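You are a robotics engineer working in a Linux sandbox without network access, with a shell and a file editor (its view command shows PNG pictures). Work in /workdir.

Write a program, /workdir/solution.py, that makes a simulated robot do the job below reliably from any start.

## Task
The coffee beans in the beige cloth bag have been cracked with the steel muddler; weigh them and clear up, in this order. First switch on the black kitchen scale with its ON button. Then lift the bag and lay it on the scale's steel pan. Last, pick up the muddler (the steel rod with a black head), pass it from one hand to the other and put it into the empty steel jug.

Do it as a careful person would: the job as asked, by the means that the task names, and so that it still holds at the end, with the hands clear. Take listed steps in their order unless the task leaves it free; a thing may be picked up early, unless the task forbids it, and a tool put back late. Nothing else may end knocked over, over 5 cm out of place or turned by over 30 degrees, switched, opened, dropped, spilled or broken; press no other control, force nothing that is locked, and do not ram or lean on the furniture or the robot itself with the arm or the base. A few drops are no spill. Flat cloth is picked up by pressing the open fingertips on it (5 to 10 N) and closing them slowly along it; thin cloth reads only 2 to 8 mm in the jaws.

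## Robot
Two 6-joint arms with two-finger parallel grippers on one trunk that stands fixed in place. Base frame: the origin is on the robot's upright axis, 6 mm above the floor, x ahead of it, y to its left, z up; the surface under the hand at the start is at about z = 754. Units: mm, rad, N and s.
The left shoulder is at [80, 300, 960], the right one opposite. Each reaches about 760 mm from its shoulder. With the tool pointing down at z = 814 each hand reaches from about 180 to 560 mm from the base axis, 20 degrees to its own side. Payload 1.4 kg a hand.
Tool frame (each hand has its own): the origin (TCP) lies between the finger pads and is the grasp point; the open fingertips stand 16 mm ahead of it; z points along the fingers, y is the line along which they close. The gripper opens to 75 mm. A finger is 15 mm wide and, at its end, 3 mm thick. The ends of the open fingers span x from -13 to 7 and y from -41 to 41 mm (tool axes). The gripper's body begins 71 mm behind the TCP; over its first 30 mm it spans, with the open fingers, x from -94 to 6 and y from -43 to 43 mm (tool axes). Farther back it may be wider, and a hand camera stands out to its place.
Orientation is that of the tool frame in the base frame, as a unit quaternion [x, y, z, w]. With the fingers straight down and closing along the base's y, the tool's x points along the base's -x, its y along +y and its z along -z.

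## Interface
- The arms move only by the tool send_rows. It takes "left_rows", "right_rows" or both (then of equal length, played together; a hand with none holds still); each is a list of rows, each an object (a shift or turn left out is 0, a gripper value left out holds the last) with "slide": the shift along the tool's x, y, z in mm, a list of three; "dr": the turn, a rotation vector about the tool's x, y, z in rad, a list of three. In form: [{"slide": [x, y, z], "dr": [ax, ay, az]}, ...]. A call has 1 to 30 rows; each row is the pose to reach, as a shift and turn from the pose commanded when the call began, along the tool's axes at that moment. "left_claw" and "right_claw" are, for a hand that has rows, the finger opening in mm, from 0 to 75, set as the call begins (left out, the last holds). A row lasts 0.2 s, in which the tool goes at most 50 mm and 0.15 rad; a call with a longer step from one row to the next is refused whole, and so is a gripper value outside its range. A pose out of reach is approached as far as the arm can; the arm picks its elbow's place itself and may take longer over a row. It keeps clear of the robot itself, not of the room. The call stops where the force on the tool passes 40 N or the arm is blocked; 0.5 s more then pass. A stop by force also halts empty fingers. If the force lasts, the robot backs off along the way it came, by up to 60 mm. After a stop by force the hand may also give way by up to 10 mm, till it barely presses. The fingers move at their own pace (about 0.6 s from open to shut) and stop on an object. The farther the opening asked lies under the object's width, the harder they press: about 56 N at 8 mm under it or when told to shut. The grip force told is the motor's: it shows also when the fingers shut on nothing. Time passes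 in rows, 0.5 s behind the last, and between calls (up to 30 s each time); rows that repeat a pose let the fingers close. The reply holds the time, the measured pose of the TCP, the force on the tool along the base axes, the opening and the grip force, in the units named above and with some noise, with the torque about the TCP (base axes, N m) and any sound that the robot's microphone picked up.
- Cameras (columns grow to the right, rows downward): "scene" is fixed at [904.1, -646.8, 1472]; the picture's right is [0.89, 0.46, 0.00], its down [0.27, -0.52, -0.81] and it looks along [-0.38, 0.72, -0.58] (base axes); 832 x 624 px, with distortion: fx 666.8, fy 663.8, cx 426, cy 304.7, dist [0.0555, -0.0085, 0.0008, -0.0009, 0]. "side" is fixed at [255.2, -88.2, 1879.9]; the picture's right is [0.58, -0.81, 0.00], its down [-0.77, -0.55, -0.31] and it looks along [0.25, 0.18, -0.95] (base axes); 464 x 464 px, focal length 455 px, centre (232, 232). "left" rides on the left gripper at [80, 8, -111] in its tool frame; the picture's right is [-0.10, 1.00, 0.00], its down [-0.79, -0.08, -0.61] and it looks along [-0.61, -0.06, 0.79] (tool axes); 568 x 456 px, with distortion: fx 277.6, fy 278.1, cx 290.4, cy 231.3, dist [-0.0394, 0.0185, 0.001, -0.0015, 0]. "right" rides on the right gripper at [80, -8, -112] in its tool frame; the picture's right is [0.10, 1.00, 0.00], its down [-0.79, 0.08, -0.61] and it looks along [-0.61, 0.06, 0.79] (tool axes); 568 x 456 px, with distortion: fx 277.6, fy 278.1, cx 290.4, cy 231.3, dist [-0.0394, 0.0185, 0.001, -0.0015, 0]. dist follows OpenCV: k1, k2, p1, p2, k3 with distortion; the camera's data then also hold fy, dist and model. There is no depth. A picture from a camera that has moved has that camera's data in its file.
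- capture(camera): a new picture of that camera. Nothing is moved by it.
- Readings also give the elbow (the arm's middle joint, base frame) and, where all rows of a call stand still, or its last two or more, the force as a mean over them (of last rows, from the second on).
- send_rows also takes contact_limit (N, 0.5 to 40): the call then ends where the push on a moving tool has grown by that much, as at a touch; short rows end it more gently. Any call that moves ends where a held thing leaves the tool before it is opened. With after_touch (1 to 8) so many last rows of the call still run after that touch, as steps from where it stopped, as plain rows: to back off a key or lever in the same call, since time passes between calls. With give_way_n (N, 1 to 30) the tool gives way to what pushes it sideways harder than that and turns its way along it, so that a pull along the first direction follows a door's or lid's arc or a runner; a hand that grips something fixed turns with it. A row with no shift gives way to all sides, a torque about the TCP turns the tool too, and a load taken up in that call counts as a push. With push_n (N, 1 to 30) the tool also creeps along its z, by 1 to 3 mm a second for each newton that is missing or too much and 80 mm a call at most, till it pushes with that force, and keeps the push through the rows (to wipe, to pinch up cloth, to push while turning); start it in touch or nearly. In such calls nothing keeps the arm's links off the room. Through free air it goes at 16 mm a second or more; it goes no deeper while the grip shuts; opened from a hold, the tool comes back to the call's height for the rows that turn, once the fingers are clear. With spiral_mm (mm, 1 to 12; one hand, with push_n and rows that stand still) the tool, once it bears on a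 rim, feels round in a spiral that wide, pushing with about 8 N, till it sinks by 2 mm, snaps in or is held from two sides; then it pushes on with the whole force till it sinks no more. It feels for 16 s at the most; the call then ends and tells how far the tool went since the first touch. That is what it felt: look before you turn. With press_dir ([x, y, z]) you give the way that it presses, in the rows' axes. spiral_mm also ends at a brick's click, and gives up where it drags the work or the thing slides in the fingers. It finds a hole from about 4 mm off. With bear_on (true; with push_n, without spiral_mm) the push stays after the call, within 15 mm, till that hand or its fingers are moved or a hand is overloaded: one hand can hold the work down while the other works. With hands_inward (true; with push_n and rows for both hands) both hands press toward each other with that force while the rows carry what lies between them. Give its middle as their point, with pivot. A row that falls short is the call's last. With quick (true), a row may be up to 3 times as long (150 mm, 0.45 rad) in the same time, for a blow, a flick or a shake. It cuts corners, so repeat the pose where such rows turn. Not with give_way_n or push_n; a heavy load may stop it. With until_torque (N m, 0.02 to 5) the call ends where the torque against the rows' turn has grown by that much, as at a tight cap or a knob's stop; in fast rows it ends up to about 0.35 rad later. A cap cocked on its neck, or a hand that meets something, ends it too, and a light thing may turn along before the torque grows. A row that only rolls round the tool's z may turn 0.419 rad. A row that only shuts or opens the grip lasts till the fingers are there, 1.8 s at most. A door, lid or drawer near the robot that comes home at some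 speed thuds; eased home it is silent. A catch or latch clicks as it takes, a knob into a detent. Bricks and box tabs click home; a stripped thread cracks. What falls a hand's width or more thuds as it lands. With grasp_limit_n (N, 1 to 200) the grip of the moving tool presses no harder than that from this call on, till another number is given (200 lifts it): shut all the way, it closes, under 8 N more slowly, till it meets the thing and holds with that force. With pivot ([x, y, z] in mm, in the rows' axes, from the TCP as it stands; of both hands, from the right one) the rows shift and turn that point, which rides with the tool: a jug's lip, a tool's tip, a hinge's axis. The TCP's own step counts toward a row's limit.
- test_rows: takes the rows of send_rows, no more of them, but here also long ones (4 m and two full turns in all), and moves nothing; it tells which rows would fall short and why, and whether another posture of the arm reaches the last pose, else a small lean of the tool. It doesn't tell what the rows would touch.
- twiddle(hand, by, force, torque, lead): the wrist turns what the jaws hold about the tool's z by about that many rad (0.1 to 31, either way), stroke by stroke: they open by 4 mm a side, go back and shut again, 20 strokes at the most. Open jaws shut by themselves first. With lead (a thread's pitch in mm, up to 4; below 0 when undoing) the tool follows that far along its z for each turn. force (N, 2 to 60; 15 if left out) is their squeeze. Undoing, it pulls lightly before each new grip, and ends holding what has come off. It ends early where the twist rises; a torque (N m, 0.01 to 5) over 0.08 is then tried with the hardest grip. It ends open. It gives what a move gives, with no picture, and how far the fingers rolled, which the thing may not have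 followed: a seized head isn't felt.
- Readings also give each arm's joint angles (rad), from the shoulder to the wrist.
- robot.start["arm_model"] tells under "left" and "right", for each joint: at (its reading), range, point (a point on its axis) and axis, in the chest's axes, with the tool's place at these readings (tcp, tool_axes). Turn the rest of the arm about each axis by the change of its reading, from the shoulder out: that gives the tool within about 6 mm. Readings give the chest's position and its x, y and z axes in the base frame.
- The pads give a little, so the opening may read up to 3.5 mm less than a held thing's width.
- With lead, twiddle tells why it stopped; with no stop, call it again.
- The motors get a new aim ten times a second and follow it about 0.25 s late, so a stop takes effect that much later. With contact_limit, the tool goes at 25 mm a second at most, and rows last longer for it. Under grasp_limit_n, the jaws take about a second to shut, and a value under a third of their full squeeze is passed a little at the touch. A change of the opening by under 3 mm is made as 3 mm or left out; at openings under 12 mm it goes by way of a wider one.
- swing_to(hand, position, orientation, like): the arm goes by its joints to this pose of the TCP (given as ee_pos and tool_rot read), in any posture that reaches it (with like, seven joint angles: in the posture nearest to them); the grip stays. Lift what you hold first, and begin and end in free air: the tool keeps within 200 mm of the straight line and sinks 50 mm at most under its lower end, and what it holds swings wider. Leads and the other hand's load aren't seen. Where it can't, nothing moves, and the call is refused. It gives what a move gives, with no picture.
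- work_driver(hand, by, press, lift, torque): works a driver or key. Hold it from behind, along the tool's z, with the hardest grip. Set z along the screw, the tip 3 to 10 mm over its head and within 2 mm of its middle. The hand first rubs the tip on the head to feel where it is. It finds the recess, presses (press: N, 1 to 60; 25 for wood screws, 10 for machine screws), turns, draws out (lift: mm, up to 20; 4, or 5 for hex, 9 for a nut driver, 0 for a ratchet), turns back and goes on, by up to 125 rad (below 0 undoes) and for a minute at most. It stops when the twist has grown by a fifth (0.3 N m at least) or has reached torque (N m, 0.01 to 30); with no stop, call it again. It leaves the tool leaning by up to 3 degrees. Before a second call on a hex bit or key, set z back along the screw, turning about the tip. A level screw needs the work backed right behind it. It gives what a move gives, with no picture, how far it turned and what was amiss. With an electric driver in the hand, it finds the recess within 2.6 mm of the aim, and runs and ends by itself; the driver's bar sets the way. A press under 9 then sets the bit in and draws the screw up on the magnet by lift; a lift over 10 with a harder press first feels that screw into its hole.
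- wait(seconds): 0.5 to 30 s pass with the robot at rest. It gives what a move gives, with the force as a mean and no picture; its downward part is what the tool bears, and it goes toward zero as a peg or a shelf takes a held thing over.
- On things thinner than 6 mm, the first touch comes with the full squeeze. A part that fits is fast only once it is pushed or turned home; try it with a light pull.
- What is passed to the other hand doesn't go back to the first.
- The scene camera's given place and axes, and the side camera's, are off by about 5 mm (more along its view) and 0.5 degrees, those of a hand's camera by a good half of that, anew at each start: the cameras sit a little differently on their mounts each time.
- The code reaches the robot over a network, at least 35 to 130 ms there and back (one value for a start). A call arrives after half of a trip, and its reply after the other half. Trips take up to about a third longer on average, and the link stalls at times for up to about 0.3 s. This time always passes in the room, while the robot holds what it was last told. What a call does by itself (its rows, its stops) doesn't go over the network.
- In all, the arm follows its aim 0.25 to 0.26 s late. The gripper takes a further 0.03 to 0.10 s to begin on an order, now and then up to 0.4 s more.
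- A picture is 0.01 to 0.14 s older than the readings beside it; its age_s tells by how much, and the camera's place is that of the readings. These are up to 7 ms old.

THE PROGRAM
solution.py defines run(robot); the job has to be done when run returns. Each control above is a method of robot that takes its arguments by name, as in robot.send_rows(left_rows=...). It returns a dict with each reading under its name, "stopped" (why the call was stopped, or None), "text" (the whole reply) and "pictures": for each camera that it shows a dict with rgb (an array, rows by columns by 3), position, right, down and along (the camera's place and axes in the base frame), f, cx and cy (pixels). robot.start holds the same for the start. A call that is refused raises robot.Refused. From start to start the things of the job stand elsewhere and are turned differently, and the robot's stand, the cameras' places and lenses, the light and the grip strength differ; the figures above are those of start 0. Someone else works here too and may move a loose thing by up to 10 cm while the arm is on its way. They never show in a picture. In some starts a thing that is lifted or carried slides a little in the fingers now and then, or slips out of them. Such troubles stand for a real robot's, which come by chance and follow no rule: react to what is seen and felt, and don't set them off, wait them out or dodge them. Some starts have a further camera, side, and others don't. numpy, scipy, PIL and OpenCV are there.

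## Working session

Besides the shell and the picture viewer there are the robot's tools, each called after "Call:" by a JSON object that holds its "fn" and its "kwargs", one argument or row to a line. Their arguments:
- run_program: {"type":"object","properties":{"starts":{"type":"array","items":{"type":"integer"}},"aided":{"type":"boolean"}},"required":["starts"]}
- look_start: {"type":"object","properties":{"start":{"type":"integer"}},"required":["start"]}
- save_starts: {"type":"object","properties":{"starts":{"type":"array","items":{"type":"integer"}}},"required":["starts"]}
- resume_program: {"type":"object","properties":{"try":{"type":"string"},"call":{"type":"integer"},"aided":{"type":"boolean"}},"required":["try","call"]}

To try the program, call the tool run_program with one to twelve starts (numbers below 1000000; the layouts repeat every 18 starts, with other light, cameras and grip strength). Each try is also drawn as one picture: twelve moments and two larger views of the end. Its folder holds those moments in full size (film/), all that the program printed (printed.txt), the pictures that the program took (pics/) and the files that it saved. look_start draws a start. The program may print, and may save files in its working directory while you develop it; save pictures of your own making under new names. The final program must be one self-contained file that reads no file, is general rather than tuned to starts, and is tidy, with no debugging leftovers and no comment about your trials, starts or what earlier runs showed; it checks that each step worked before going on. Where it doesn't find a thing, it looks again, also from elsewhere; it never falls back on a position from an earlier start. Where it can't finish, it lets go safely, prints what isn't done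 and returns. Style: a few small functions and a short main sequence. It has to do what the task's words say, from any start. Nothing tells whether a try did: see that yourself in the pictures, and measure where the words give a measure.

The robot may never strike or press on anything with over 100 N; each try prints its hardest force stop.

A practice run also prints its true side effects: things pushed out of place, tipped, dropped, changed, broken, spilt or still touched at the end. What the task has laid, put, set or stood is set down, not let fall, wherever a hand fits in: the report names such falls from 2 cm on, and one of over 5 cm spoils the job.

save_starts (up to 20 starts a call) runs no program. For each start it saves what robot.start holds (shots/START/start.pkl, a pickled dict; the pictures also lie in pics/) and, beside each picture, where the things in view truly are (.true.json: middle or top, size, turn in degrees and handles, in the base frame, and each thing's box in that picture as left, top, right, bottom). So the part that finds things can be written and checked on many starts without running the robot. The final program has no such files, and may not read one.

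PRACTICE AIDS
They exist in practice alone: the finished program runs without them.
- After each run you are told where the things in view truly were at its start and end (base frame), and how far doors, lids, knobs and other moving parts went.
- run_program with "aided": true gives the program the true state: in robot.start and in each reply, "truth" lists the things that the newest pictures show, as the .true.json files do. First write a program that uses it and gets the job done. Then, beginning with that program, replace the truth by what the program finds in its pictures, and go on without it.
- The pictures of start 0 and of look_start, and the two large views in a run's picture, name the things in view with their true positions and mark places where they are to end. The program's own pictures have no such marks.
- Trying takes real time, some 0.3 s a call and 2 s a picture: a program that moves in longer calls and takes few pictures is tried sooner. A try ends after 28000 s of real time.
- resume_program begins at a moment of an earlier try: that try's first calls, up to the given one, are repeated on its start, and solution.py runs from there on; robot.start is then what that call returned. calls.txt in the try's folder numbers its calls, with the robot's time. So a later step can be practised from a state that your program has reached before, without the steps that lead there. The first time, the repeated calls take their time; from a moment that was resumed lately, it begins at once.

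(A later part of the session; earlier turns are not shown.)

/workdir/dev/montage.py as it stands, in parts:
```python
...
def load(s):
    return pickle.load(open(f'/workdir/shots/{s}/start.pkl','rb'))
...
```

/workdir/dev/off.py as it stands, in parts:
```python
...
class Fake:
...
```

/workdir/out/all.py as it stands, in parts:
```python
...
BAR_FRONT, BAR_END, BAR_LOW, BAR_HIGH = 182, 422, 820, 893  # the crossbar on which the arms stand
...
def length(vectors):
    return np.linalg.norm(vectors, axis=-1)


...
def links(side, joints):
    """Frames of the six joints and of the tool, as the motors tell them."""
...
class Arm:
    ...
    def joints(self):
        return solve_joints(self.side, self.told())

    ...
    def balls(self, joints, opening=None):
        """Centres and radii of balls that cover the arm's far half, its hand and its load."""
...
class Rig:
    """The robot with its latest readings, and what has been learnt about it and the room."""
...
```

```bash
cd /workdir/dev && cat p7_steps.py
```

```text
# ---------------------------------------------------------------- the scale

def get_bearings(rig):
    locate(rig, "scale")
    for arm in rig.arms.values():
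        calibrate(arm)
        park(arm)
    for camera in rig.fixed:
        fit_scale(rig, rig.look(camera))
    for name in ("jug", "muddler", "bag"):
        locate(rig, name)


def calibrate(arm):
    """Learn how an arm's readings are off, by looking at the scale from four very different postures."""
    good, points = 0, posts("scale", arm.rig.found["scale"])[:, :3]
    for _ in range(9):
        good += fit_scale(arm.rig, look_at(arm, points, 330))
        arm.stale.append(arm.command)
        if good == 4:
            arm.stale.clear()
            return
    raise Trouble(f"the {arm.name} camera does not make out the scale")


def display_lit(rig, view):
    points = place(standing(*rig.found["scale"]), np.stack(grid(range(-116, -100), range(-20, 21), [18]), -1))
    if behind_bar(where(view.frame())[None], points) > 0.1:
        view = look_at(best_eye(rig.arms.values(), points - [20, 0, 0]) or view.arm, points - [20, 0, 0])
    field, digits = np.percentile(sample(view.tone(GREY, 0.5), view.pixels([points])), [50, 97])
    note('display', digits - field); record('display', 'scale', view, 0, [0])  # dev
    if np.isnan(field):
        raise Trouble("the display is out of sight")
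    return digits - field > 0.2


def button_plans(arm, scale):
    button = where(scale @ shift(*ON_BUTTON) @ shift(z=PAN_HEIGHT))
    aside, dip, roll = grid(np.linspace(-0.9, 0.9, 7), np.linspace(0.9, 2.3, 15), np.linspace(-1.5, 1.5, 7))
    tools = by_fingertips(shift(*button) @ pointing(bearing(arm, button) + aside, dip, roll))
    cost = 3 * (dip - 1.45)**2 + 0.2 * aside**2 + 0.1 * roll**2
    return weigh_plans(arm, [shift(z=up) @ tools for up in (110, 30, 4, 0)], cost, ignore=["scale"],
                       balls=slice(4, None))


def switch_on(rig):
    """Press ON, a little harder each time, till the display is lit."""
    arm = min(rig.arms.values(), key=lambda arm: button_plans(arm, standing(*rig.found["scale"]))[1].min())
    arm.grip(0)
    while not display_lit(rig, locate(rig, "scale", arm)):
        if not rig.presses:
            raise Trouble("the display stays dark")
        stages = approach(arm, "scale", button_plans)
        come_down(arm, "scale", stages, rig.presses[0])
        del rig.presses[0]
        rise(arm, stages)


# ---------------------------------------------------------------- the bag

BAG_PINCH, BAG_MIDDLE = np.array([-6, 14, 18]), np.array([-2, 26, 0])


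def pinch_plans(arm, bag):
    middle = where(bag @ shift(*BAG_PINCH))
    short, aside, dip = grid(np.arange(0, 60, 3), np.linspace(-0.6, 0.6, 9), np.radians(np.arange(26, 95, 2)))
    ahead = shift(*middle) @ turn(Z, bearing(arm, middle))
    stages = [by_fingertips(ahead @ shift(-short - back, 0, up) @ pointing(aside, dip))
              for up, back in ((150, 40), (90, 15), (45, 0), (10, 0), (-5, 0))]
    cost = (short / 25)**2 + aside**2 + 4 * (dip - 1.1)**2
    return weigh_plans(arm, stages, cost, room=15, balls=slice(8, None))


def laying_plans(arm, scale):
    spin, tilt = grid(np.radians(np.arange(0, 360, 5)), np.radians(np.arange(0, 45, 3)))
    level = scale @ shift(z=PAN_HEIGHT + 1) @ turn(Z, spin) @ shift(*-BAG_MIDDLE) @ np.linalg.inv(arm.held)
    tools = level @ shift(*FINGERTIP) @ turn(Y, tilt) @ shift(*-FINGERTIP)
    return weigh_plans(arm, [shift(z=up) @ tools for up in (130, 75, 30, 0)], (tilt / 0.3)**2, room=12,
                       ignore=["scale"])


def beyond_fingertips(arm):
    """The log colour that the hand's camera sees where a pinched cloth hangs."""
    view, (y, ahead) = arm.rig.look(arm.name), np.meshgrid(np.arange(-20, 21), np.arange(3, 12))
    note('beyond', np.nanmedian(sample(view.image, view.pixels(FINGERTIP + np.stack([ahead, y, ahead], -1), arm.mount)), (0, 1)))
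    return np.nanmedian(sample(view.image, view.pixels(FINGERTIP + np.stack([ahead, y, ahead], -1), arm.mount)), (0, 1))


def pinch_bag(arm):
    rig, bag = arm.rig, arm.rig.found["bag"]
    arm.grip(75)
    stages = approach(arm, "bag", pinch_plans)
    come_down(arm, "bag", stages, 9)
    rig.sketches["bag"] = crumpled_bag(rig.cloth)
    arm.grip(0)
    note('pinch', place(np.linalg.inv(standing(*bag)) @ arm.tool(), [FINGERTIP]), arm.read('finger_gap'))
    bag[Z] = place(arm.tool(), [FINGERTIP])[0, Z] - BAG_PINCH[Z]
    arm.hold("bag", standing(*bag))
    rig.origin = place(arm.tool(), arm.load[:, :3]).mean(0)
    rise(arm, stages)
    if length(beyond_fingertips(arm) @ HUES - rig.cloth) > 0.28:
        arm.follow(*stages, pace=0.3)
        arm.release()
        arm.grip(75)
        rise(arm, stages)
        raise Trouble("the bag did not come up")


def lay_bag(arm):
    """Lay the bag on the pan, and knead it off a fingertip where it has caught on one."""
    stages = approach(arm, "scale", laying_plans)
    held = beyond_fingertips(arm)
    come_down(arm, "scale", stages, 4)
    arm.release()
    for _ in range(3):
        arm.grip(40)
        arm.grip(72)
        rise(arm, stages[1:])
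        change = beyond_fingertips(arm) - held
        if length(change @ HUES) > 0.06 or abs(change.mean()) > 0.25:
            break
        arm.follow(stages[-1], arm.leaning(stages[-1], 8), pace=0.25)
    rise(arm, stages)


def bag_on_pan(rig):
    view = locate(rig, "bag", rig.bag_arm)
    if rig.cloth is None:
        rig.cloth = cloth_hue(view, rig.found["bag"])
    note('off pan', where(np.linalg.inv(standing(*rig.found["bag"]) @ shift(*BAG_MIDDLE)) @ standing(*rig.found["scale"])))
    return length((where(standing(*rig.found["bag"]) @ shift(*BAG_MIDDLE)) - rig.found["scale"][:3])[:2]) < 40


def weigh_bag(rig):
    arm = rig.bag_arm = rig.bag_arm or min(rig.arms.values(), key=lambda arm: reach(arm, rig.found["bag"]))
    if not arm.carrying:
        if bag_on_pan(rig):
            return
        pinch_bag(arm)
    lay_bag(arm)
    if not bag_on_pan(rig):
        raise Trouble("the bag lies off the middle of the pan")


# ---------------------------------------------------------------- the muddler

END_FOR_END = shift(MUDDLER_LENGTH) @ turn(Z, np.pi)


def picking_plans(arm, muddler):
    """Grips near one end that leave the other free, for the other hand or, once it has been passed, for the jug."""
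    passed = arm is arm.rig.taker
    along, flip, dip, head_up = grid([40] if passed else np.arange(35, 81, 5), [0, np.pi],
                                     np.radians(np.arange(40, 121, 5)), [False, True])
    grips = by_fingertips(shift(along, 0, 1) @ pointing(flip, dip))
    if passed:
        jug, holds = standing(*arm.rig.found["jug"]), np.linalg.inv(grips) @ shift(z=12.5) @ END_FOR_END
        cost = np.repeat([jug_plans(arm, jug, held)[1].min() for held in holds[::2]], 2)
    else:
        x, _, z = np.moveaxis(place(grips, BODY[:, :3]), -1, 0)
        free = (np.hypot(np.maximum(175 - x, 0), z - 12) - BODY[:, 3]).min(1)
        cost = ((along - 72) / 25)**2 + (np.maximum(60 - free, 0) / 20)**2
    grips[head_up != passed] = END_FOR_END @ grips[head_up != passed]
    stages = [muddler @ shift(z=up) @ grips for up in (120, 40, 5, 0)]
    return weigh_plans(arm, stages, cost + 2 * (dip - 1.35)**2 + 5 * head_up, room=15, ignore=["muddler", "arm"],
                       balls=slice(4, None))


def lifting_plans(arm):
    """Ways up that, where need be, first draw the load out from under the crossbar."""
    way, far = grid(np.radians(np.arange(0, 360, 30)), np.array([0, 25, 50, 75, 100]))
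    stages = [shift(part * far * np.cos(way), part * far * np.sin(way), up) @ arm.tool()
              for part, up in ((1, 120), (1, 70), (1, 25), (0, 25))]
    return weigh_plans(arm, stages, far / 100, room=22, balls=slice(4, None))


def end_grip(slant):
    """The tool's frame in the muddler's, gripping the free end at a slant to the rod."""
    return shift(172) @ turn(Y, -np.pi / 2 - slant) @ shift(z=-3)


def jug_plans(arm, jug, held=None):
    """Ways into the jug for the muddler as it is held or, when planning ahead, as it would be."""
    held, ignore = (arm.held, []) if held is None else (held, ["arm"])
    circle = np.radians(np.arange(0, 360, 20))
    way, lean, spin = grid(circle, np.radians([8, 14, 20]), circle)
    tools = [jug @ turn(Z, way) @ shift(out * np.tan(lean), 0, up) @ turn(Y, -np.pi / 2 - lean) @ turn(X, spin)
             @ np.linalg.inv(held) for up, out in ((165, 0), (135, 0), (95, 0), (20, 48), (8, 55))]
    return weigh_plans(arm, tools, ((lean - 0.26) / 0.15)**2, ignore=ignore, balls=slice(16))


def grips_rod(arm):
    return 15 < arm.read("finger_gap") < 30


def pick_muddler(rig):
    """Pick it up with the hand that is worse placed for the jug, unless it has been passed over already."""
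    locate(rig, "muddler")
    arm = rig.taker or min(rig.arms.values(),
                           key=lambda arm: reach(arm, rig.found["muddler"]) - reach(arm, rig.found["jug"]))
    locate(rig, "jug", rig.taker or rig.other(arm))
    locate(rig, "muddler", arm)
    arm.grip(70)
    stages = approach(arm, "muddler", picking_plans)
    come_down(arm, "muddler", stages, 1)
    arm.grip(0)
    if not grips_rod(arm):
        arm.grip(70)
        rise(arm, stages)
        raise Trouble("the muddler is not between the fingers")
    rod = standing(*rig.found["muddler"]) @ shift(z=12.5)
    near_head = length(where(rod) - where(arm.tool())) < MUDDLER_LENGTH / 2
    arm.hold("muddler", rod @ END_FOR_END if near_head == (arm is rig.taker) else rod)
    rig.origin = place(arm.tool(), arm.load[:, :3]).mean(0)
    note('pick', near_head, arm.held[:3], arm.read('finger_gap'))
    arm.follow(*cheapest(*lifting_plans(arm))[::-1], pace=0.3)
    return arm


def plan_meeting(giver, taker, backs):
    """The giver's posture for the hand-over, and the taker's grip in the muddler's frame."""
    rig, jug = giver.rig, standing(*giver.rig.found["jug"])
    slant = min(np.radians([15, 30, 45, 60]),
                key=lambda slant: jug_plans(taker, jug, np.linalg.inv(end_grip(slant)))[1].min() + slant)
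    x, y, up, heading, dip, roll = grid([300, 370, 440, 510], [-140, -70, 0, 70, 140], [130, 180, 230],
                                        np.linspace(-0.4, 1.8, 7) * taker.side, np.linspace(-0.2, 1.3, 6),
                                        np.linspace(-1.5, 1.5, 7))
    offers = shift(x, y, rig.table + up) @ pointing(heading, dip, roll)
    rods = offers @ giver.held
    cost = 2 * (1 - rods[:, Z, X]) + up / 150 + (length((where(offers) - rig.explored.mean(0)[:3])[:, :2]) / 200)**2
    (offering,), cost = weigh_plans(giver, [offers], cost, room=40, ignore=["arm"])
    index, spin = grid(np.argsort(cost)[:1500], np.radians([-130, -110, -90, -70, -50, 50, 70, 90, 110, 130]))
    grips = turn(X, spin) @ end_grip(slant)
    taking, cost = weigh_plans(taker, [rods[index] @ grips @ back for back in backs],
                               cost[index] + 3 * np.cos(spin)**2, room=35, ignore=["arm"])
    best = np.argsort(cost)[:1500]
    (given, radii), (taken, others) = giver.balls(offering[index[best]], 60), taker.balls(taking[-1, best], 60)
    apart = length(given[:, :, None] - taken[:, None]) - radii[:, None] - others
    apart = np.delete(apart, 16 + np.arange(len(giver.load)), 1).min((1, 2))
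    cost = np.nan_to_num(cost[best] + (np.maximum(20 - apart, 0) / 10)**2, nan=np.inf, posinf=np.inf)
    if not np.isfinite(cost.min()):
        raise Trouble("the hands cannot meet")
    choice = best[np.argmin(cost)]
    note('meet', slant, spin[choice], cost.min(), apart[np.argmin(cost)], where(offers[index[choice]]), rods[index[choice], 2, 0])
    return offering[index[choice]], grips[choice]


def hand_over(giver):
    rig, taker, backs = giver.rig, giver.rig.other(giver), shift(z=[-90, -45, 0])
    offering, grip = plan_meeting(giver, taker, backs)
    park(taker)
    travel(giver, offering)
    giver.settle(offering, within=4)
    taker.grip(62)
    travel(taker, taker.solve(giver.frames(offering)[-1] @ giver.held @ grip @ backs[0], slack=0.1))
    pivot = sight_rod(giver, rig.look(taker.name))
    record('offer', 'muddler', rig.look(taker.name), 0, giver.tool() @ giver.held)  # dev
    stages = taker.solve(giver.tool() @ giver.held @ grip @ backs, slack=0.1)
    if abs(pivot) > 0.12 or np.isnan(stages).any():
        raise Trouble("the muddler has turned in the fingers")
    taker.settle(stages[0])
    taker.follow(*stages[1:], pace=0.3)
    taker.settle(stages[-1])
    taker.grip(0)
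    if not grips_rod(taker):
        taker.grip(62)
        rise(taker, stages)
        set_down(giver)
        raise Trouble("the other hand missed the muddler")
    taker.hold("muddler", giver.tool() @ giver.held)
    note('take', taker.held[:3], taker.read('finger_gap'))
    rig.taker = taker
    giver.release()
    giver.grip(60)
    back_off(giver, 60)
    park(giver)


def back_off(arm, distance):
    """Draw the open hand back along its fingers, as far of the way as the arm can."""
    way = arm.solve(arm.tool() @ shift(z=-np.linspace(0, distance, 9)[1:]), slack=0.1)
    way = way[np.isfinite(way).all(1)]
    if len(way) < 8: note('back off short', len(way))  # dev
    arm.follow(arm.command, *way)


def watch_rod(arm):
    """Have the other hand's camera look from the side at how the muddler hangs over the jug."""
    other, tool = arm.rig.other(arm), arm.tool()
    if not grips_rod(arm):
        raise Trouble(f"the {arm.release()} is no longer in the hand")
    across = tool[:3, Y] * np.sign(tool[:3, Y] @ ([400, 300 * other.side, 1000] - where(tool)))
    points = np.vstack([place(tool, arm.load[:-1, :3]), outline(SKETCHES["jug"], arm.rig.found["jug"])[::8]])
    sight_rod(arm, look_at(other, points, 320, unit(across + [0, 0, 0.6])))


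def stands_in_jug(arm):
    """Whether two pictures from different sides agree that the muddler's end is over the jug."""
    jug, scores = arm.rig.found["jug"][:3], 1
    for _ in range(2):
        view = look_at(arm, jug + [(x, y, 200) for x, y in arc(75, 0, 360)])
        arm.stale.append(arm.command)
        record('filled', 'jug', view, 0, jug)  # dev
        seen = likeness(view, SKETCHES["steel end"], jug, 70, 2, [0])[0][0]
        scores = np.minimum(scores, cv2.dilate(seen, np.ones((5, 5))))
    note('stands', scores.max())
    return scores.max() > 0.5


def put_away(rig):
    arm = next((arm for arm in rig.arms.values() if arm.carrying), None) or pick_muddler(rig)
    if not rig.taker:
        hand_over(arm)
    arm = rig.taker
    approach(arm, "jug", jug_plans)
    watch_rod(arm)
    stages = approach(arm, "jug", jug_plans)
    record('over', 'muddler', rig.look(arm.name), 0, arm.tool() @ arm.held)  # dev
    come_down(arm, "jug", stages, 3)
    record('bottom', 'muddler', rig.look(arm.name), 0, arm.tool() @ arm.held)  # dev
    note('depth', where(arm.tool() @ arm.held)[Z] - rig.table)
    if where(arm.tool() @ arm.held)[Z] - rig.table > 60:
        rise(arm, stages)
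        locate(rig, "jug", arm)
        raise Trouble("the muddler did not go into the jug")
    arm.follow(arm.joints(), pace=0.3)
    arm.release()
    arm.grip(65)
    back_off(arm, 80)
    rig.found["filled jug"] = rig.found["jug"]
    if not stands_in_jug(arm):
        raise Trouble("the muddler is not to be seen in the jug")


# ---------------------------------------------------------------- the job

def set_down(arm):
    """Lay what the hand carries back where it was picked up, as flat as the hand can."""
    aside, dip, roll = grid(np.linspace(-1.2, 1.2, 13), np.linspace(0.2, 2, 19), np.linspace(-1.5, 1.5, 13))
    tools = pointing(bearing(arm, arm.rig.origin) + aside, dip, roll) @ shift(*-arm.load[:, :3].mean(0))
    droop = -place(tools, arm.load[:, :3])[..., Z].min(1)
    stages = [shift(*arm.rig.origin) @ shift(z=droop + up) @ tools for up in (120, 40, 12)]
    stages = cheapest(*weigh_plans(arm, stages, droop / 10, room=10))
    park(arm.rig.other(arm))
    travel(arm, stages[0])
    arm.follow(*stages[1:], arm.leaning(stages[-1], 2), pace=0.2)
    arm.release()
    arm.grip(60)
    rise(arm, stages)


def attempt(step, subject, tries):
    for _ in range(tries):
        try:
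            step(subject)
            return True
        except Trouble as trouble:
            print(f"{step.__name__}: {trouble}")
            note('TROUBLE', str(trouble))
    return False


def run(robot):
    rig = Rig(robot)
    steps = [(get_bearings, "find the things"), (switch_on, "switch the scale on"),
             (weigh_bag, "lay the bag on the pan"), (put_away, "pass the muddler over and put it into the jug")]
    while steps and attempt(steps[0][0], rig, 7):
        del steps[0]
    for arm in rig.arms.values():
        if arm.carrying:
            attempt(set_down, arm, 2)
        attempt(park, arm, 2)
    print("Not done: " + "; ".join(text for _, text in steps) if steps else "Done.")
```

```bash
cd /workdir/dev && cat off.py devtail.py g14.py acc.py; cat mk.sh final.py
```

```text
"""offline helpers: load the program parts, replay logs"""
import pickle,glob,time,sys,os
src=''.join(open(f).read() for f in sorted(glob.glob('/workdir/dev/p[0-9]_*.py')))
def note(*a): 
    if VERBOSE: print(*[np.round(x,2) if not isinstance(x,str) else x for x in a])
VERBOSE=True
exec(compile(src,'/workdir/out/all.py','exec')); open('/workdir/out/all.py','w').write(src)
np.set_printoptions(precision=2,suppress=True,linewidth=170)
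class Fake:
    def __init__(s,start): s.start=start
def things(d): return {t['name']:t for t in d['truth']}
def true_scale(T):
    d=np.array(T['cloth bag']['centre'])-T['steel muddler']['centre']
    return np.r_[T['scale pan']['top'],np.arctan2(d[1],d[0])-np.arctan2(254+240,394-125)]
def save(im,name='z'): cv2.imwrite('/workdir/out/%s.png'%name,np.ascontiguousarray(im[...,::-1]))
def tile(ims,W):
    ims=list(ims)
    while len(ims)%W: ims.append(ims[0]*0)
    return np.vstack([np.hstack(ims[i:i+W]) for i in range(0,len(ims),W)])
class PV(View):
    """view with a fixed frame"""
    def __init__(s,picture,frame): s.picture=picture; s.f=frame; s.image=np.log(picture['rgb'].astype(np.float32)+12); s.arm=None
    def frame(s,errors=None): return s.f
def plan(v,F,hx,hy,res,image=None):
    """ortho picture on the xy plane of frame F: up=+x, left=+y"""
    a,b=np.meshgrid(np.arange(hx,-hx-1e-6,-res),np.arange(hy,-hy-1e-6,-res),indexing='ij')
    uv=v.pixels(place(F,np.stack([a,b,0*a],-1))).astype(np.float32)
    return cv2.remap(v.picture['rgb'] if image is None else image,uv,None,cv2.INTER_CUBIC)
def rule(im,res,step,col=(0,255,0)):
    h,w=im.shape[:2]; o=im.copy()
    for k in range(-20,21):
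        cv2.line(o,(0,int(h//2+k*step/res)),(w,int(h//2+k*step/res)),col if k else (255,0,0),1); cv2.line(o,(int(w//2+k*step/res),0),(int(w//2+k*step/res),h),col if k else (255,0,0),1)
    return cv2.addWeighted(im,.6,o,.4,0)
def true_poses(T):
    S=true_scale(T); z=S[2]-24; F=standing(*S); j=T['steel milk jug']; a=np.radians(j['yaw'])
    return {'scale':np.r_[S[:2],z,S[3]],'muddler':np.r_[np.array(T['steel muddler']['centre'][:2])-105*F[:2,0],z,S[3]],'jug':np.r_[np.array(j['centre'][:2])-19*np.array([np.cos(a),np.sin(a)]),z,a],'bag':np.r_[place(F,[[364,222,0]])[0][:2],z+31,S[3]]}
def shot(s):
    import json; T={}
    for f in glob.glob(f'/workdir/shots/{s}/pics/*.true.json'):
        for t in json.load(open(f))['things']: T.setdefault(t['name'],t)
    return pickle.load(open(f'/workdir/shots/{s}/start.pkl','rb')),T
def perr(p,t): return np.hypot(*(p-t)[:2]),np.degrees((p[3]-t[3]+np.pi)%(2*np.pi)-np.pi)
def record(*a): pass
def records(pattern):
    for f in sorted(glob.glob('/workdir/runs/%s/log.pkl'%pattern)):
        c=f.replace('log.pkl','rec.pkl')
        if not os.path.exists(c): pickle.dump(pickle.load(open(f,'rb'))[1],open(c,'wb'))
        for r in pickle.load(open(c,'rb')): r['run']=f.split('/')[-2]; yield r
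def rview(r):
    v=PV(r['picture'],r['frame']); m=np.unpackbits(r['mask'])[:v.image[...,0].size].reshape(v.image.shape[:2]); v.image[m>0]=np.nan; v.name=r['cam']; return v
def label(im,t,y=12): cv2.putText(im,t,(2,y),0,.42,(0,0,0),3); cv2.putText(im,t,(2,y),0,.42,(255,255,0),1); return im


# ---- development only
import pickle as _pickle, traceback as _tb
_notes = open('notes.txt', 'w'); _records = []; _spy = []
def note(*a):
    print(len(_spy[0].log) - 1, *[np.round(np.array(x, float), 2).tolist() if isinstance(x, (np.ndarray, float, np.floating)) else x for x in a], file=_notes, flush=True)
def record(tag, name, view, score, pose):
    rig = view.rig
    _records.append(dict(tag=tag, name=name, cam=view.name, picture=view.picture, frame=view.frame(), mask=np.packbits(np.isnan(view.image[..., 0])), score=score, pose=np.array(pose), table=rig.table,
                         truth={k: dict(v) for k, v in _spy[0].truth.items()}, call=len(_spy[0].log) - 1, found={k: v.copy() for k, v in rig.found.items()},
                         tools={n: a.tool() for n, a in rig.arms.items()}, held={n: a.held for n, a in rig.arms.items()}, errors=rig.errors.copy()))
    if score: note(tag, name, view.name, float(score), np.array(pose))
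class Spy:
    def __init__(s, robot): s.r = robot; s.start = robot.start; s.Refused = robot.Refused; s.log = [('start', {}, robot.start)]; s.truth = {}; s.see(robot.start)
    def see(s, d):
        for t in d.get('truth', []) or []: s.truth[t['name']] = dict(t, call=len(s.log) - 1)
    def __getattr__(s, n):
        def f(**k):
            d = getattr(s.r, n)(**k); s.log.append((n, k, d)); s.see(d); return d
        return f
_run = run
def run(robot):
    spy = Spy(robot); _spy[:] = [spy]
    try: _run(spy)
    except Exception: print(_tb.format_exc()[-500:])
    finally: _pickle.dump((spy.log, _records), open('log.pkl', 'wb'))
from off import *
import off
def parts(v,p):
    off.PARTS=[]; likeness(v,SKETCHES['muddler'],p[:3],0,1.5,p[3:]); o=[x.item() for x in off.PARTS]; del off.PARTS; return ' '.join('%d'%(100*x) for x in o)
R=[r for r in records(sys.argv[1]) if r['tag']=='measure' and r['name']=='muddler']
for r in R: r['e']=length((place(standing(*r['pose']),[[105,0,0]])[0]-r['truth']['steel muddler']['centre'])[:2])
F=sorted([r for r in R if r['e']>60],key=lambda r:-r['score']); T=sorted([r for r in R if r['e']<15],key=lambda r:r['score']); ims=[]
for r in F[:1]+F[5:8]+T[1:7]:
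    v=rview(r); print(r['run'],round(r['score'],2),int(r['e']),parts(v,r['pose'])); ims.append(label(plan(v,standing(*r['pose'])@shift(105,0,14),150,60,.7),'%s %d'%(r['run'][9:],100*r['score'])))
save(tile(ims,10))
"""score and error of the close measurements"""
from off import *
O={}
for r in records(sys.argv[1]):
    if r['tag']!='measure' or r['name']=='scale': continue
    n=r['name']; T=dict(shot(int(r['run'][9:])%18)[1]); 
    if n=='jug' and 'steel milk jug' in r['truth']: T['steel milk jug']=r['truth']['steel milk jug']
    t=true_poses(T)[n]; p=r['pose']
    if n=='bag' and length(np.subtract(r['truth']['cloth bag']['centre'],T['cloth bag']['centre']))>3:
        n='crumpled'; e=length((place(standing(*p),[BAG_MIDDLE])[0]-r['truth']['cloth bag']['centre'])[:2])
    elif n=='muddler': e=length((place(standing(*p),[[105,0,0]])[0]-r['truth']['steel muddler']['centre'])[:2])
    else: e=perr(p,t)[0]
    O.setdefault(n,[]).append((r['score'],e,r['run'][9:]))
for n,o in O.items():
    o.sort(); t=[x for x in o if x[1]<80]; f=[x for x in o if x[1]>=80]
    print(n,len(t),'low',' '.join('%d/%d(%s)'%(100*s,e,r) for s,e,r in t[:14]),'| med %.2f %.1f'%tuple(np.median([x[:2] for x in t],0)),'| worst',' '.join('%d/%d(%s)'%(100*s,e,r) for s,e,r in sorted(t,key=lambda x:-x[1])[:6]),'| false',len(f),' '.join('%d'%(100*s) for s,e,r in f[::-1][:8]))
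#!/bin/bash
# usage: mk.sh [exp.py]  -> solution.py (development build: parts + experiment + logging)
cd /workdir/dev
cat p[0-9]_*.py "$@" devtail.py > ../solution.py
python3 -m py_compile ../solution.py
"""builds the final solution.py"""
import glob,re,py_compile
L=''.join(open(f).read() for f in sorted(glob.glob('/workdir/dev/p[0-9]_*.py'))).split('\n')
L=[l for l in L if not l.endswith('# dev') and not l.strip().startswith('note(')]
s=re.sub(r'\n{4,}','\n\n\n','\n'.join(L)).rstrip()+'\n'
assert 'note(' not in s and 'record(' not in s
open('/workdir/solution.py','w').write(s); py_compile.compile('/workdir/solution.py',doraise=True)
print(len(s.split('\n')),'lines; long:',[i+1 for i,l in enumerate(s.split('\n')) if len(l)>120])
```

```bash
cd /workdir && grep -n "muddler\|TROUBLE" runs/023_start78/notes.txt | cut -c1-150 | head -70
```

```text
28:43 hints muddler [0.92, 103.53, -417.2] [0.85, 295.9, -682.45] [0.85, 116.26, -392.1] [0.79, 294.05, -648.85] [0.68, 399.84, -227.92] [0.64, 484.35
30:45 measure muddler right 0.78 [111.05, -410.57, 764.85, 5.41]
32:48 measure muddler right 0.79 [116.24, -409.35, 764.85, 5.38]
77:134 measure muddler right 0.79 [107.62, -408.54, 764.85, 5.43]
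79:137 measure muddler right 0.77 [116.44, -409.51, 764.85, 5.38]
85:145 measure muddler right 0.8 [107.12, -408.4, 764.85, 5.43]
87:148 measure muddler right 0.77 [115.75, -408.2, 764.85, 5.38]
89:151 hover muddler scene 0.54 [26.09, -29.52, 0.0, -0.01]
90:152 hover muddler side 0.47 [-23.99, -110.78, -0.0, -3.28]
91:154 hover muddler right 0.48 [-7.43, -7.57, 0.0, 0.09]
92:169 hover muddler scene 0.57 [20.51, -26.52, -0.0, 0.0]
93:170 hover muddler side 0.54 [3.04, -1.82, 0.0, -0.01]
94:172 hover muddler right 0.34 [-77.54, 76.42, 0.0, -4.57]
95:179 TROUBLE the muddler is not between the fingers
97:181 measure muddler right 0.76 [113.6, -411.17, 764.85, 5.41]
99:184 measure muddler right 0.43 [-183.23, -146.95, 764.85, 2.28]
101:187 measure muddler right 0.62 [142.07, -433.39, 764.85, 5.34]
102:192 hints muddler [0.96, 110.4, -401.27] [0.94, 96.07, -416.76] [0.92, 297.04, -687.63] [0.8, 294.56, -649.05] [0.88, 110.35, -402.15] [0.87, 89.1
104:194 measure muddler right 0.62 [107.76, -412.58, 764.85, 5.46]
106:196 measure muddler right 0.62 [108.04, -412.86, 764.85, 5.47]
108:199 hints muddler [0.67, 740.37, 67.43]
111:204 hints muddler [0.68, 652.19, -635.19]
113:206 measure muddler right 0.32 [424.77, -886.29, 764.85, 3.34]
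115:209 hints muddler [0.66, 554.61, -315.22]
117:212 measure muddler right 0.36 [277.79, -580.28, 764.85, 4.84]
119:214 hints muddler [1.0, 116.3, -396.29]
121:217 measure muddler right 0.42 [138.68, -173.74, 764.85, 0.32]
123:220 hints muddler [0.47, 389.46, 817.0]
125:223 hints muddler [0.57, 563.58, -561.04]
127:226 hints muddler [0.58, 963.68, 389.12]
129:229 hints muddler [0.66, 362.58, -873.95]
131:231 measure muddler right 0.38 [656.64, -957.64, 764.85, 5.27]
133:234 hints muddler [0.71, 408.68, -270.95]
135:236 measure muddler left 0.46 [678.65, -31.9, 764.85, 0.08]
137:239 hints muddler [0.0, 39.01, -388.54]
139:242 hints muddler [0.48, 501.89, 1243.98]
141:245 hints muddler [0.47, 614.71, -1230.86]
142:245 TROUBLE the muddler is not to be seen
144:247 measure muddler right 0.32 [373.79, -144.38, 764.85, 0.75]
146:249 measure muddler right 0.37 [401.67, -105.98, 764.85, 0.76]
147:254 hints muddler [0.94, 110.03, -401.27] [0.91, 95.64, -417.1] [0.89, 298.24, -688.43] [0.79, 294.73, -648.97] [1.0, 107.77, -401.14] [0.97, 276.
150:258 measure muddler right 0.16 [573.59, -492.98, 764.85, 0.58]
152:260 measure muddler right 0.38 [433.24, -700.67, 764.85, 1.11]
154:263 hints muddler [0.71, 739.02, 68.54]
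156:265 measure muddler left 0.51 [991.12, -223.83, 764.85, 2.24]
158:268 hints muddler [0.77, 710.66, -22.78]
161:273 hints muddler [0.73, 505.62, -276.63]
163:276 measure muddler right 0.15 [793.52, -30.72, 764.85, 5.71]
165:278 hints muddler [0.13, 731.94, -112.6]
167:281 hints muddler [0.47, 374.98, 801.39]
169:284 hints muddler [0.39, 284.09, -122.71]
171:287 hints muddler [0.49, 812.0, 321.91]
173:290 hints muddler [0.59, 789.99, -12.83]
175:293 hints muddler [0.81, 503.88, -251.96]
177:295 measure muddler left 0.49 [481.47, -191.0, 764.85, 1.59]
179:298 hints muddler [0.51, 941.0, 42.06]
181:301 hints muddler [0.48, 486.77, 1236.81]
183:304 hints muddler [0.0, -239.5, -1288.89]
184:304 TROUBLE the muddler is not to be seen
186:306 measure muddler right 0.2 [351.76, -120.73, 764.85, 1.23]
188:314 hints muddler [0.94, 110.23, -401.29] [0.91, 96.05, -417.28] [0.89, 298.59, -688.37] [0.79, 294.9, -649.02] [1.0, 107.74, -401.16] [0.98, 276.
193:323 hints muddler [0.81, 751.19, -18.7]
195:325 measure muddler left 0.51 [856.0, -38.82, 764.85, 2.89]
197:328 hints muddler [0.0, -121.8, -832.04]
199:331 hints muddler [0.65, 494.99, -278.28]
202:336 hints muddler [0.45, 594.91, 281.49]
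204:339 hints muddler [0.48, 573.54, 499.84]
206:342 hints muddler [0.0, -314.4, -1019.09]
208:345 hints muddler [0.63, 1048.47, 335.43]
210:348 hints muddler [0.0, 145.69, -914.79]
```

```bash
cd /workdir/dev && cat calls.py && python3 calls.py 023_start60 150 184 muddler 157 175
```

```text
"""calls.py run a b thing -> calls with readings and truth;  pictures of the listed extra calls"""
import sys,pickle,glob,numpy as np,cv2
log=pickle.load(open(sorted(glob.glob('/workdir/runs/%s/log.pkl'%sys.argv[1]))[-1],'rb'))[0]; r=lambda x:np.round(x).astype(int).tolist()
for i in range(int(sys.argv[2]),int(sys.argv[3])):
    k,a,d=log[i]; t=[t for t in d.get('truth',[]) if sys.argv[4] in t['name']]; t=(r(t[0]['centre']),t[0].get('tilt',t[0].get('top_z'))) if t else ''
    if k=='send_rows':
        n='left' if 'left_rows' in a else 'right'; print(i,'%.1f'%d['clock'],n[0],len(a[n+'_rows']),a.get(n+'_claw',''),r(d[n+'_ee_pos']),'F',r(d[n+'_ft_force']),'gap',d['left_finger_gap'],d['right_finger_gap'],'grip',r(d[n+'_grip_force']),*t)
    else: print(i,a.get('camera',k),*t)
ims=[cv2.resize(list(log[int(i)][2]['pictures'].values())[0]['rgb'],(520,416),interpolation=cv2.INTER_AREA) for i in sys.argv[5:]]
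if ims:
    while len(ims)%3: ims.append(ims[0]*0)
    cv2.imwrite('/workdir/out/z.png',np.vstack([np.hstack(ims[i:i+3]) for i in range(0,len(ims),3)])[...,::-1])
150 280.9 r 6  [213, -608, 992] F [0, 1, 0] gap 75.1 72.5 grip 0 [180, -487, 778] 90
151 right [180, -487, 778] 90
152 282.8 r 1 70 [213, -608, 992] F [1, 1, 0] gap 75.1 72.5 grip 0 [180, -487, 778] 90
153 288.5 r 24  [139, -459, 906] F [-1, 0, 2] gap 75.1 72.5 grip 0 [180, -487, 778] 90
154 scene [180, -487, 778] 90
155 side [180, -487, 778] 90
156 left [180, -487, 778] 90
157 right [180, -487, 778] 90
158 292.8 r 8  [141, -462, 879] F [0, 0, 1] gap 75.1 72.5 grip 0 [180, -487, 778] 90
159 293.6 r 2  [141, -462, 879] F [0, 0, 1] gap 75.1 72.5 grip 0 [180, -487, 778] 90
160 294.4 r 2  [141, -462, 879] F [0, -2, 2] gap 75.1 72.5 grip 0 [180, -487, 778] 90
161 295.3 r 2  [141, -462, 879] F [0, -1, 1] gap 75.1 72.5 grip 0 [180, -487, 778] 90
162 296.1 r 2  [141, -462, 879] F [-1, 1, 2] gap 75.1 72.5 grip 0 [180, -487, 778] 90
163 296.9 r 2  [141, -462, 879] F [0, 0, 2] gap 75.1 72.5 grip 0 [180, -487, 778] 90
164 297.7 r 2  [140, -461, 878] F [-1, 0, 2] gap 75.1 72.5 grip 0 [180, -487, 778] 90
165 298.5 r 2  [140, -461, 878] F [-1, 0, 2] gap 75.1 72.5 grip 0 [180, -487, 778] 90
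166 299.3 r 2  [139, -459, 878] F [0, -2, 1] gap 75.1 72.5 grip 0 [180, -487, 778] 90
167 300.3 r 2  [123, -438, 899] F [3, -4, -1] gap 75.1 72.5 grip 0 [180, -487, 778] 90
168 301.1 r 1  [114, -420, 913] F [3, -3, 1] gap 75.1 72.5 grip 0 [180, -487, 778] 90
169 301.9 r 1  [105, -407, 925] F [3, -4, 1] gap 75.1 72.5 grip 0 [180, -487, 778] 90
170 302.7 r 1  [98, -394, 942] F [0, -4, 0] gap 75.1 72.5 grip 0 [180, -487, 778] 90
171 303.5 r 1  [94, -386, 967] F [0, 0, -2] gap 75.1 72.5 grip 0 [180, -487, 778] 90
172 scene [180, -487, 778] 90
173 side [180, -487, 778] 90
174 left [180, -487, 778] 90
175 right [180, -487, 778] 90
176 307.3 r 1  [94, -388, 967] F [0, 2, -1] gap 75.1 72.5 grip 0 [180, -487, 778] 90
177 308.6 r 1 0 [94, -388, 967] F [0, 1, -1] gap 75.1 0.0 grip 46 [180, -487, 778] 90
178 309.9 r 1 70 [94, -388, 967] F [-1, 0, -1] gap 75.1 69.9 grip 0 [180, -487, 778] 90
179 311.6 r 30  [91, -383, 967] F [0, -2, 1] gap 75.1 69.9 grip 0 [180, -487, 778] 90
180 316.4 r 30  [118, -420, 879] F [0, 0, 0] gap 75.1 69.9 grip 0 [180, -487, 778] 90
181 317.2 r 30  [118, -420, 879] F [0, 1, 0] gap 75.1 69.9 grip 0 [180, -487, 778] 90
182 320.4 r 30  [149, -469, 978] F [-2, 4, -2] gap 75.1 69.9 grip 0 [180, -487, 778] 90
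183 322.1 r 16  [151, -472, 981] F [-2, 2, -1] gap 75.1 69.9 grip 0 [180, -487, 778] 90
```

```bash
cd /workdir/dev && cat > /tmp/a.py <<'E'
import pickle,sys
log=pickle.load(open('/workdir/runs/%s/log.pkl'%sys.argv[1],'rb'))[0]
for i in map(int,sys.argv[2:]):
    k,a,d=log[i]; print(i,d['stopped'],[l for l in d['text'].split('\n') if not any(l.startswith(x) for x in ('left_','right_','chest','clock'))], d['right_joint angles'] if 'right_joint angles' in d else d.keys())
E
python3 /tmp/a.py 023_start60 153 158 159 160 166 167 168 | cut -c1-600
```

```text
153 None ["right joints allow a turn about the tool's z of: [2.443, -1.92]"] [-0.986, 0.161, 0.0, 2.066, 1.237, 1.653, -0.178]
158 None ["right hand out of reach, approached as far as the arm can: row 3 (row 3: the arm would meet the robot's body; short by 4.0 mm and 0.0 rad)", "right joints allow a turn about the tool's z of: [2.443, -1.92]"] [-0.988, 0.22, 0.0, 2.114, 1.131, 1.655, -0.182]
159 None ["right hand out of reach, approached as far as the arm can: row 1 (row 1: the arm would meet the robot's body; short by 26.0 mm and 0.0 rad)", "right joints allow a turn about the tool's z of: [2.443, -1.92]"] [-0.988, 0.22, 0.0, 2.114, 1.131, 1.655, -0.182]
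160 None ["right hand out of reach, approached as far as the arm can: row 1 (row 1: the arm would meet the robot's body; short by 26.0 mm and 0.0 rad)", "right joints allow a turn about the tool's z of: [2.443, -1.92]"] [-0.988, 0.22, 0.0, 2.114, 1.131, 1.655, -0.182]
166 None ["right hand out of reach, approached as far as the arm can: row 1 (row 1: the arm would meet the robot's body; short by 22.0 mm and 0.0 rad)", "right joints allow a turn about the tool's z of: [2.443, -1.92]"] [-0.988, 0.22, 0.0, 2.124, 1.127, 1.655, -0.182]
167 None ["right joints allow a turn about the tool's z of: [2.443, -1.92]"] [-0.986, 0.08, 0.0, 2.19, 1.197, 1.662, -0.188]
168 None ["right joints allow a turn about the tool's z of: [2.443, -1.745]"] [-0.981, -0.017, 0.0, 2.231, 1.257, 1.655, -0.187]
```

View /workdir/out/z.png

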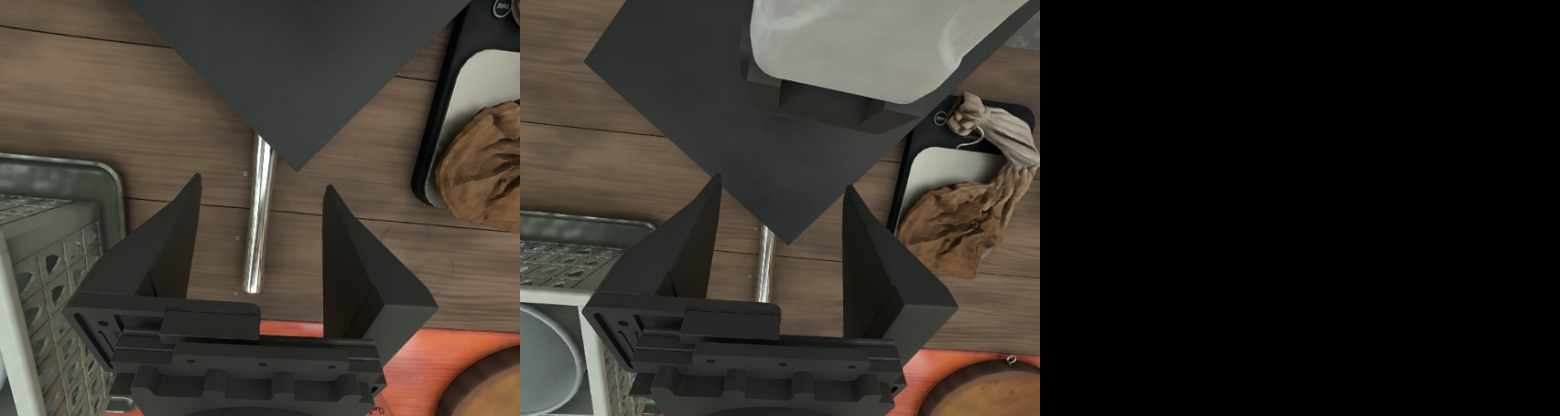

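```bash
cd /workdir/dev
cat > /tmp/b.py <<'E'
from off import *
import re
for f in sorted(glob.glob('/workdir/runs/02[0-3]_start*/log.pkl'))+sorted(glob.glob('/workdir/runs/019_start24/log.pkl')):
    if int(f.split('/')[-2][9:])%18 not in (6,2,9): continue
    log,rec=pickle.load(open(f,'rb')); n=0
    for i,(k,a,d) in enumerate(log):
        if k=='send_rows' and 'out of reach' in d['text']:
            n+=1
            if n<3:
                nm='left' if 'left_rows' in a else 'right'
                rig=Rig(Fake(log[0][2])); rig.reply=d; arm=rig.arms[nm]; arm.frames=lambda j,e=None: links(arm.side,j)
                c,r=arm.balls(arm.joints()); x,y,z=c.T
                dd=np.array([x-BAR_FRONT,z-BAR_HIGH,BAR_LOW-z,abs(y)-BAR_END])
                print(f.split('/')[-2],i,re.search(r'row \d+ \(.*\)',d['text']).group(0),d[nm+'_ee_pos'],'\n  cheb',(dd.max(0)-r).round(),'\n  eucl',(length(dd.clip(0).T)-r).round())
    print(f.split('/')[-2],n)
E
PYTHONPATH=. python3 /tmp/b.py; cat mock.py
```

```text
"""kinematic dry run of the whole program: mock.py first last [verbose] [jitter mm]"""
import off
from off import *
from multiprocessing import Pool
import copy
cv2.setNumThreads(1)
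class Mock:
    class Refused(Exception): pass
    def __init__(s,d): s.start=d; s.state={k:v for k,v in d.items() if k!='pictures'}; s.rows=0; s.gap=0
    def send_rows(s,**k):
        s.state=dict(s.state)
        for n in SIDES:
            if n+'_rows' not in k: continue
            T=frame_of(s.state[n+'_ee_pos'],Rotation.from_quat(s.state[n+'_tool_rot']).as_matrix()); P=np.eye(4)
            for r in k[n+'_rows']:
                N=nudge(np.r_[r['slide'],r['dr']]); D=np.linalg.inv(P)@N; P=N; s.rows+=1
                assert length(where(D))<=50 and Rotation.from_matrix(D[:3,:3]).magnitude()<=.15,'step'
            T=T@N; s.state[n+'_ee_pos']=where(T); s.state[n+'_tool_rot']=Rotation.from_matrix(T[:3,:3]).as_quat()
            if n+'_claw' in k: s.state[n+'_finger_gap']=max(k[n+'_claw'],s.gap)
        return dict(s.state,stopped=None)
class V:
    def __init__(s,n): s.name=n
def one(s):
    d,T=shot(s%36); P=true_poses(T); m=Mock(d); out=[]; rng=np.random.default_rng(s); costs=[]
    if JIT: 
        n=rng.choice(list(P)); a=rng.uniform(0,7); P[n][:2]+=JIT*np.array([np.cos(a),np.sin(a)]); out.append(n+' %d'%np.degrees(a))
    def note(*a):
        if a[0]=='plan': costs.append(a[1])
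        if VERB or a[0] in('travel','back off short'): out.append(' '.join(str(np.round(x,1)) if not isinstance(x,str) else x for x in a))
    def locate(rig,name,arm=None):
        if name=='scale': rig.errors[SLOTS['scale']]=P['scale']+[0,0,24,0]
        if name=='muddler' and len(rig.presses)<4: m.gap=22
        pose=rig.found.get(name,P[name]); arms=[arm] if arm else rig.arms.values()
        v=off.look_at(min(arms,key=lambda a:off.reach(a,pose)),off.outline(rig.sketches[name],pose)); rig.found[name]=pose.copy(); rig.explored=np.vstack([rig.explored,off.posts(name,pose)]); return v
    off.note=note; off.record=lambda *a:None; off.locate=locate; off.fit_scale=lambda *a:True; off.Rig.look=lambda r,n:V(n); off.display_lit=lambda rig,v:len(rig.presses)<4
    off.print=lambda *a:out.append('!! '+' '.join(map(str,a)))
    for k,v in PATCH.items(): setattr(off,k,v)
    t=time.time(); off.run(m)
    return '%2d %ds rows %d costs %s '%(s,time.time()-t,m.rows,np.round(costs[12:],1))+('\n' if VERB else '; ').join(out)
def sight(arm,view):
    o=arm.rig.arms[view.name]; v=where(o.tool()@o.mount)-place(arm.tool()@arm.held,[[90,0,0]])[0]; off.print('view d%d face%d el%d'%(length(v),np.degrees(np.arcsin(abs(unit(v)@arm.tool()[:3,1]))),np.degrees(np.arcsin(unit(v)[2])))); return 0
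PATCH=dict(sight_rod=sight,check_in_place=lambda *a:None,cloth_hue=lambda *a:np.array([.2,.2]),beyond_fingertips=lambda a:np.array([4.4,4.2,4.]) if a.carrying else np.ones(3),stands_in_jug=lambda a:[off.look_at(a,a.rig.found['jug'][:3]+[(x,y,200) for x,y in arc(75,0,360)]) for y in(-60,60)])
VERB=len(sys.argv)>3 and sys.argv[3]=='1'; JIT=float(sys.argv[4]) if len(sys.argv)>4 else 0
with Pool(2) as p:
    for l in p.imap(one,range(int(sys.argv[1]),int(sys.argv[2]))): print(l,flush=True)Traceback (most recent call last):
  File "/tmp/b.py", line 1, in <module>
    from off import *
  File "/workdir/dev/off.py", line 7, in <module>
    exec(compile(src,'/workdir/out/all.py','exec')); open('/workdir/out/all.py','w').write(src)
    ~~~~^^^^^^^^^^^^^^^^^^^^^^^^^^^^^^^^^^^^^^^^^^^
  File "/workdir/out/all.py", line 2, in <module>
    import cv2
ModuleNotFoundError: No module named 'cv2'
```

```bash
cd /workdir/dev && echo $PYTHONPATH; cp /tmp/b.py h1.py && OMP_NUM_THREADS=1 python3 h1.py
```

```text
020_start38 0
020_start42 0
020_start45 0
021_start38 0
021_start56 0
021_start60 0
021_start63 0
022_start56 0
022_start60 0
023_start56 0
023_start60 158 row 3 (row 3: the arm would meet the robot's body; short by 4.0 mm and 0.0 rad) [140.6, -462.0, 878.8] 
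  cheb [  5.  59.   8.  64.   9.  71.  35.  97.  31.  63.  58.  93.  61.  86.  99. 113. 283. 241. 199. 157.] 
  eucl [  5.  59.   8.  64.  17.  74.  46.  98.  54.  81.  77. 102.  97. 127.  99. 121. 283. 241. 207. 197.]
023_start60 159 row 1 (row 1: the arm would meet the robot's body; short by 26.0 mm and 0.0 rad) [140.7, -462.0, 878.9] 
  cheb [  5.  59.   8.  64.   9.  71.  35.  97.  32.  63.  58.  93.  61.  87.  99. 113. 283. 241. 199. 157.] 
  eucl [  5.  59.   8.  64.  17.  74.  46.  98.  55.  81.  77. 102.  97. 127.  99. 121. 283. 241. 207. 197.]
023_start60 111
023_start78 155 row 4 (row 4: the arm would meet the robot's body; short by 13.0 mm and 0.0 rad) [144.9, -460.7, 876.1] 
  cheb [  4.  57.   7.  63.   9.  70.  35.  96.  29.  62.  58.  92.  60.  84.  96. 110. 282. 240. 197. 155.] 
  eucl [  4.  57.   7.  63.  17.  72.  48.  97.  53.  79.  77. 100.  96. 125.  96. 118. 282. 240. 206. 195.]
023_start78 156 row 1 (row 1: the arm would meet the robot's body; short by 26.0 mm and 0.0 rad) [144.9, -460.7, 876.1] 
  cheb [  4.  57.   7.  63.   9.  70.  35.  96.  29.  62.  58.  92.  60.  84.  96. 110. 282. 240. 197. 155.] 
  eucl [  4.  57.   7.  63.  17.  72.  48.  97.  53.  79.  77. 100.  96. 125.  96. 118. 282. 240. 206. 195.]
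023_start78 100
019_start24 0
```

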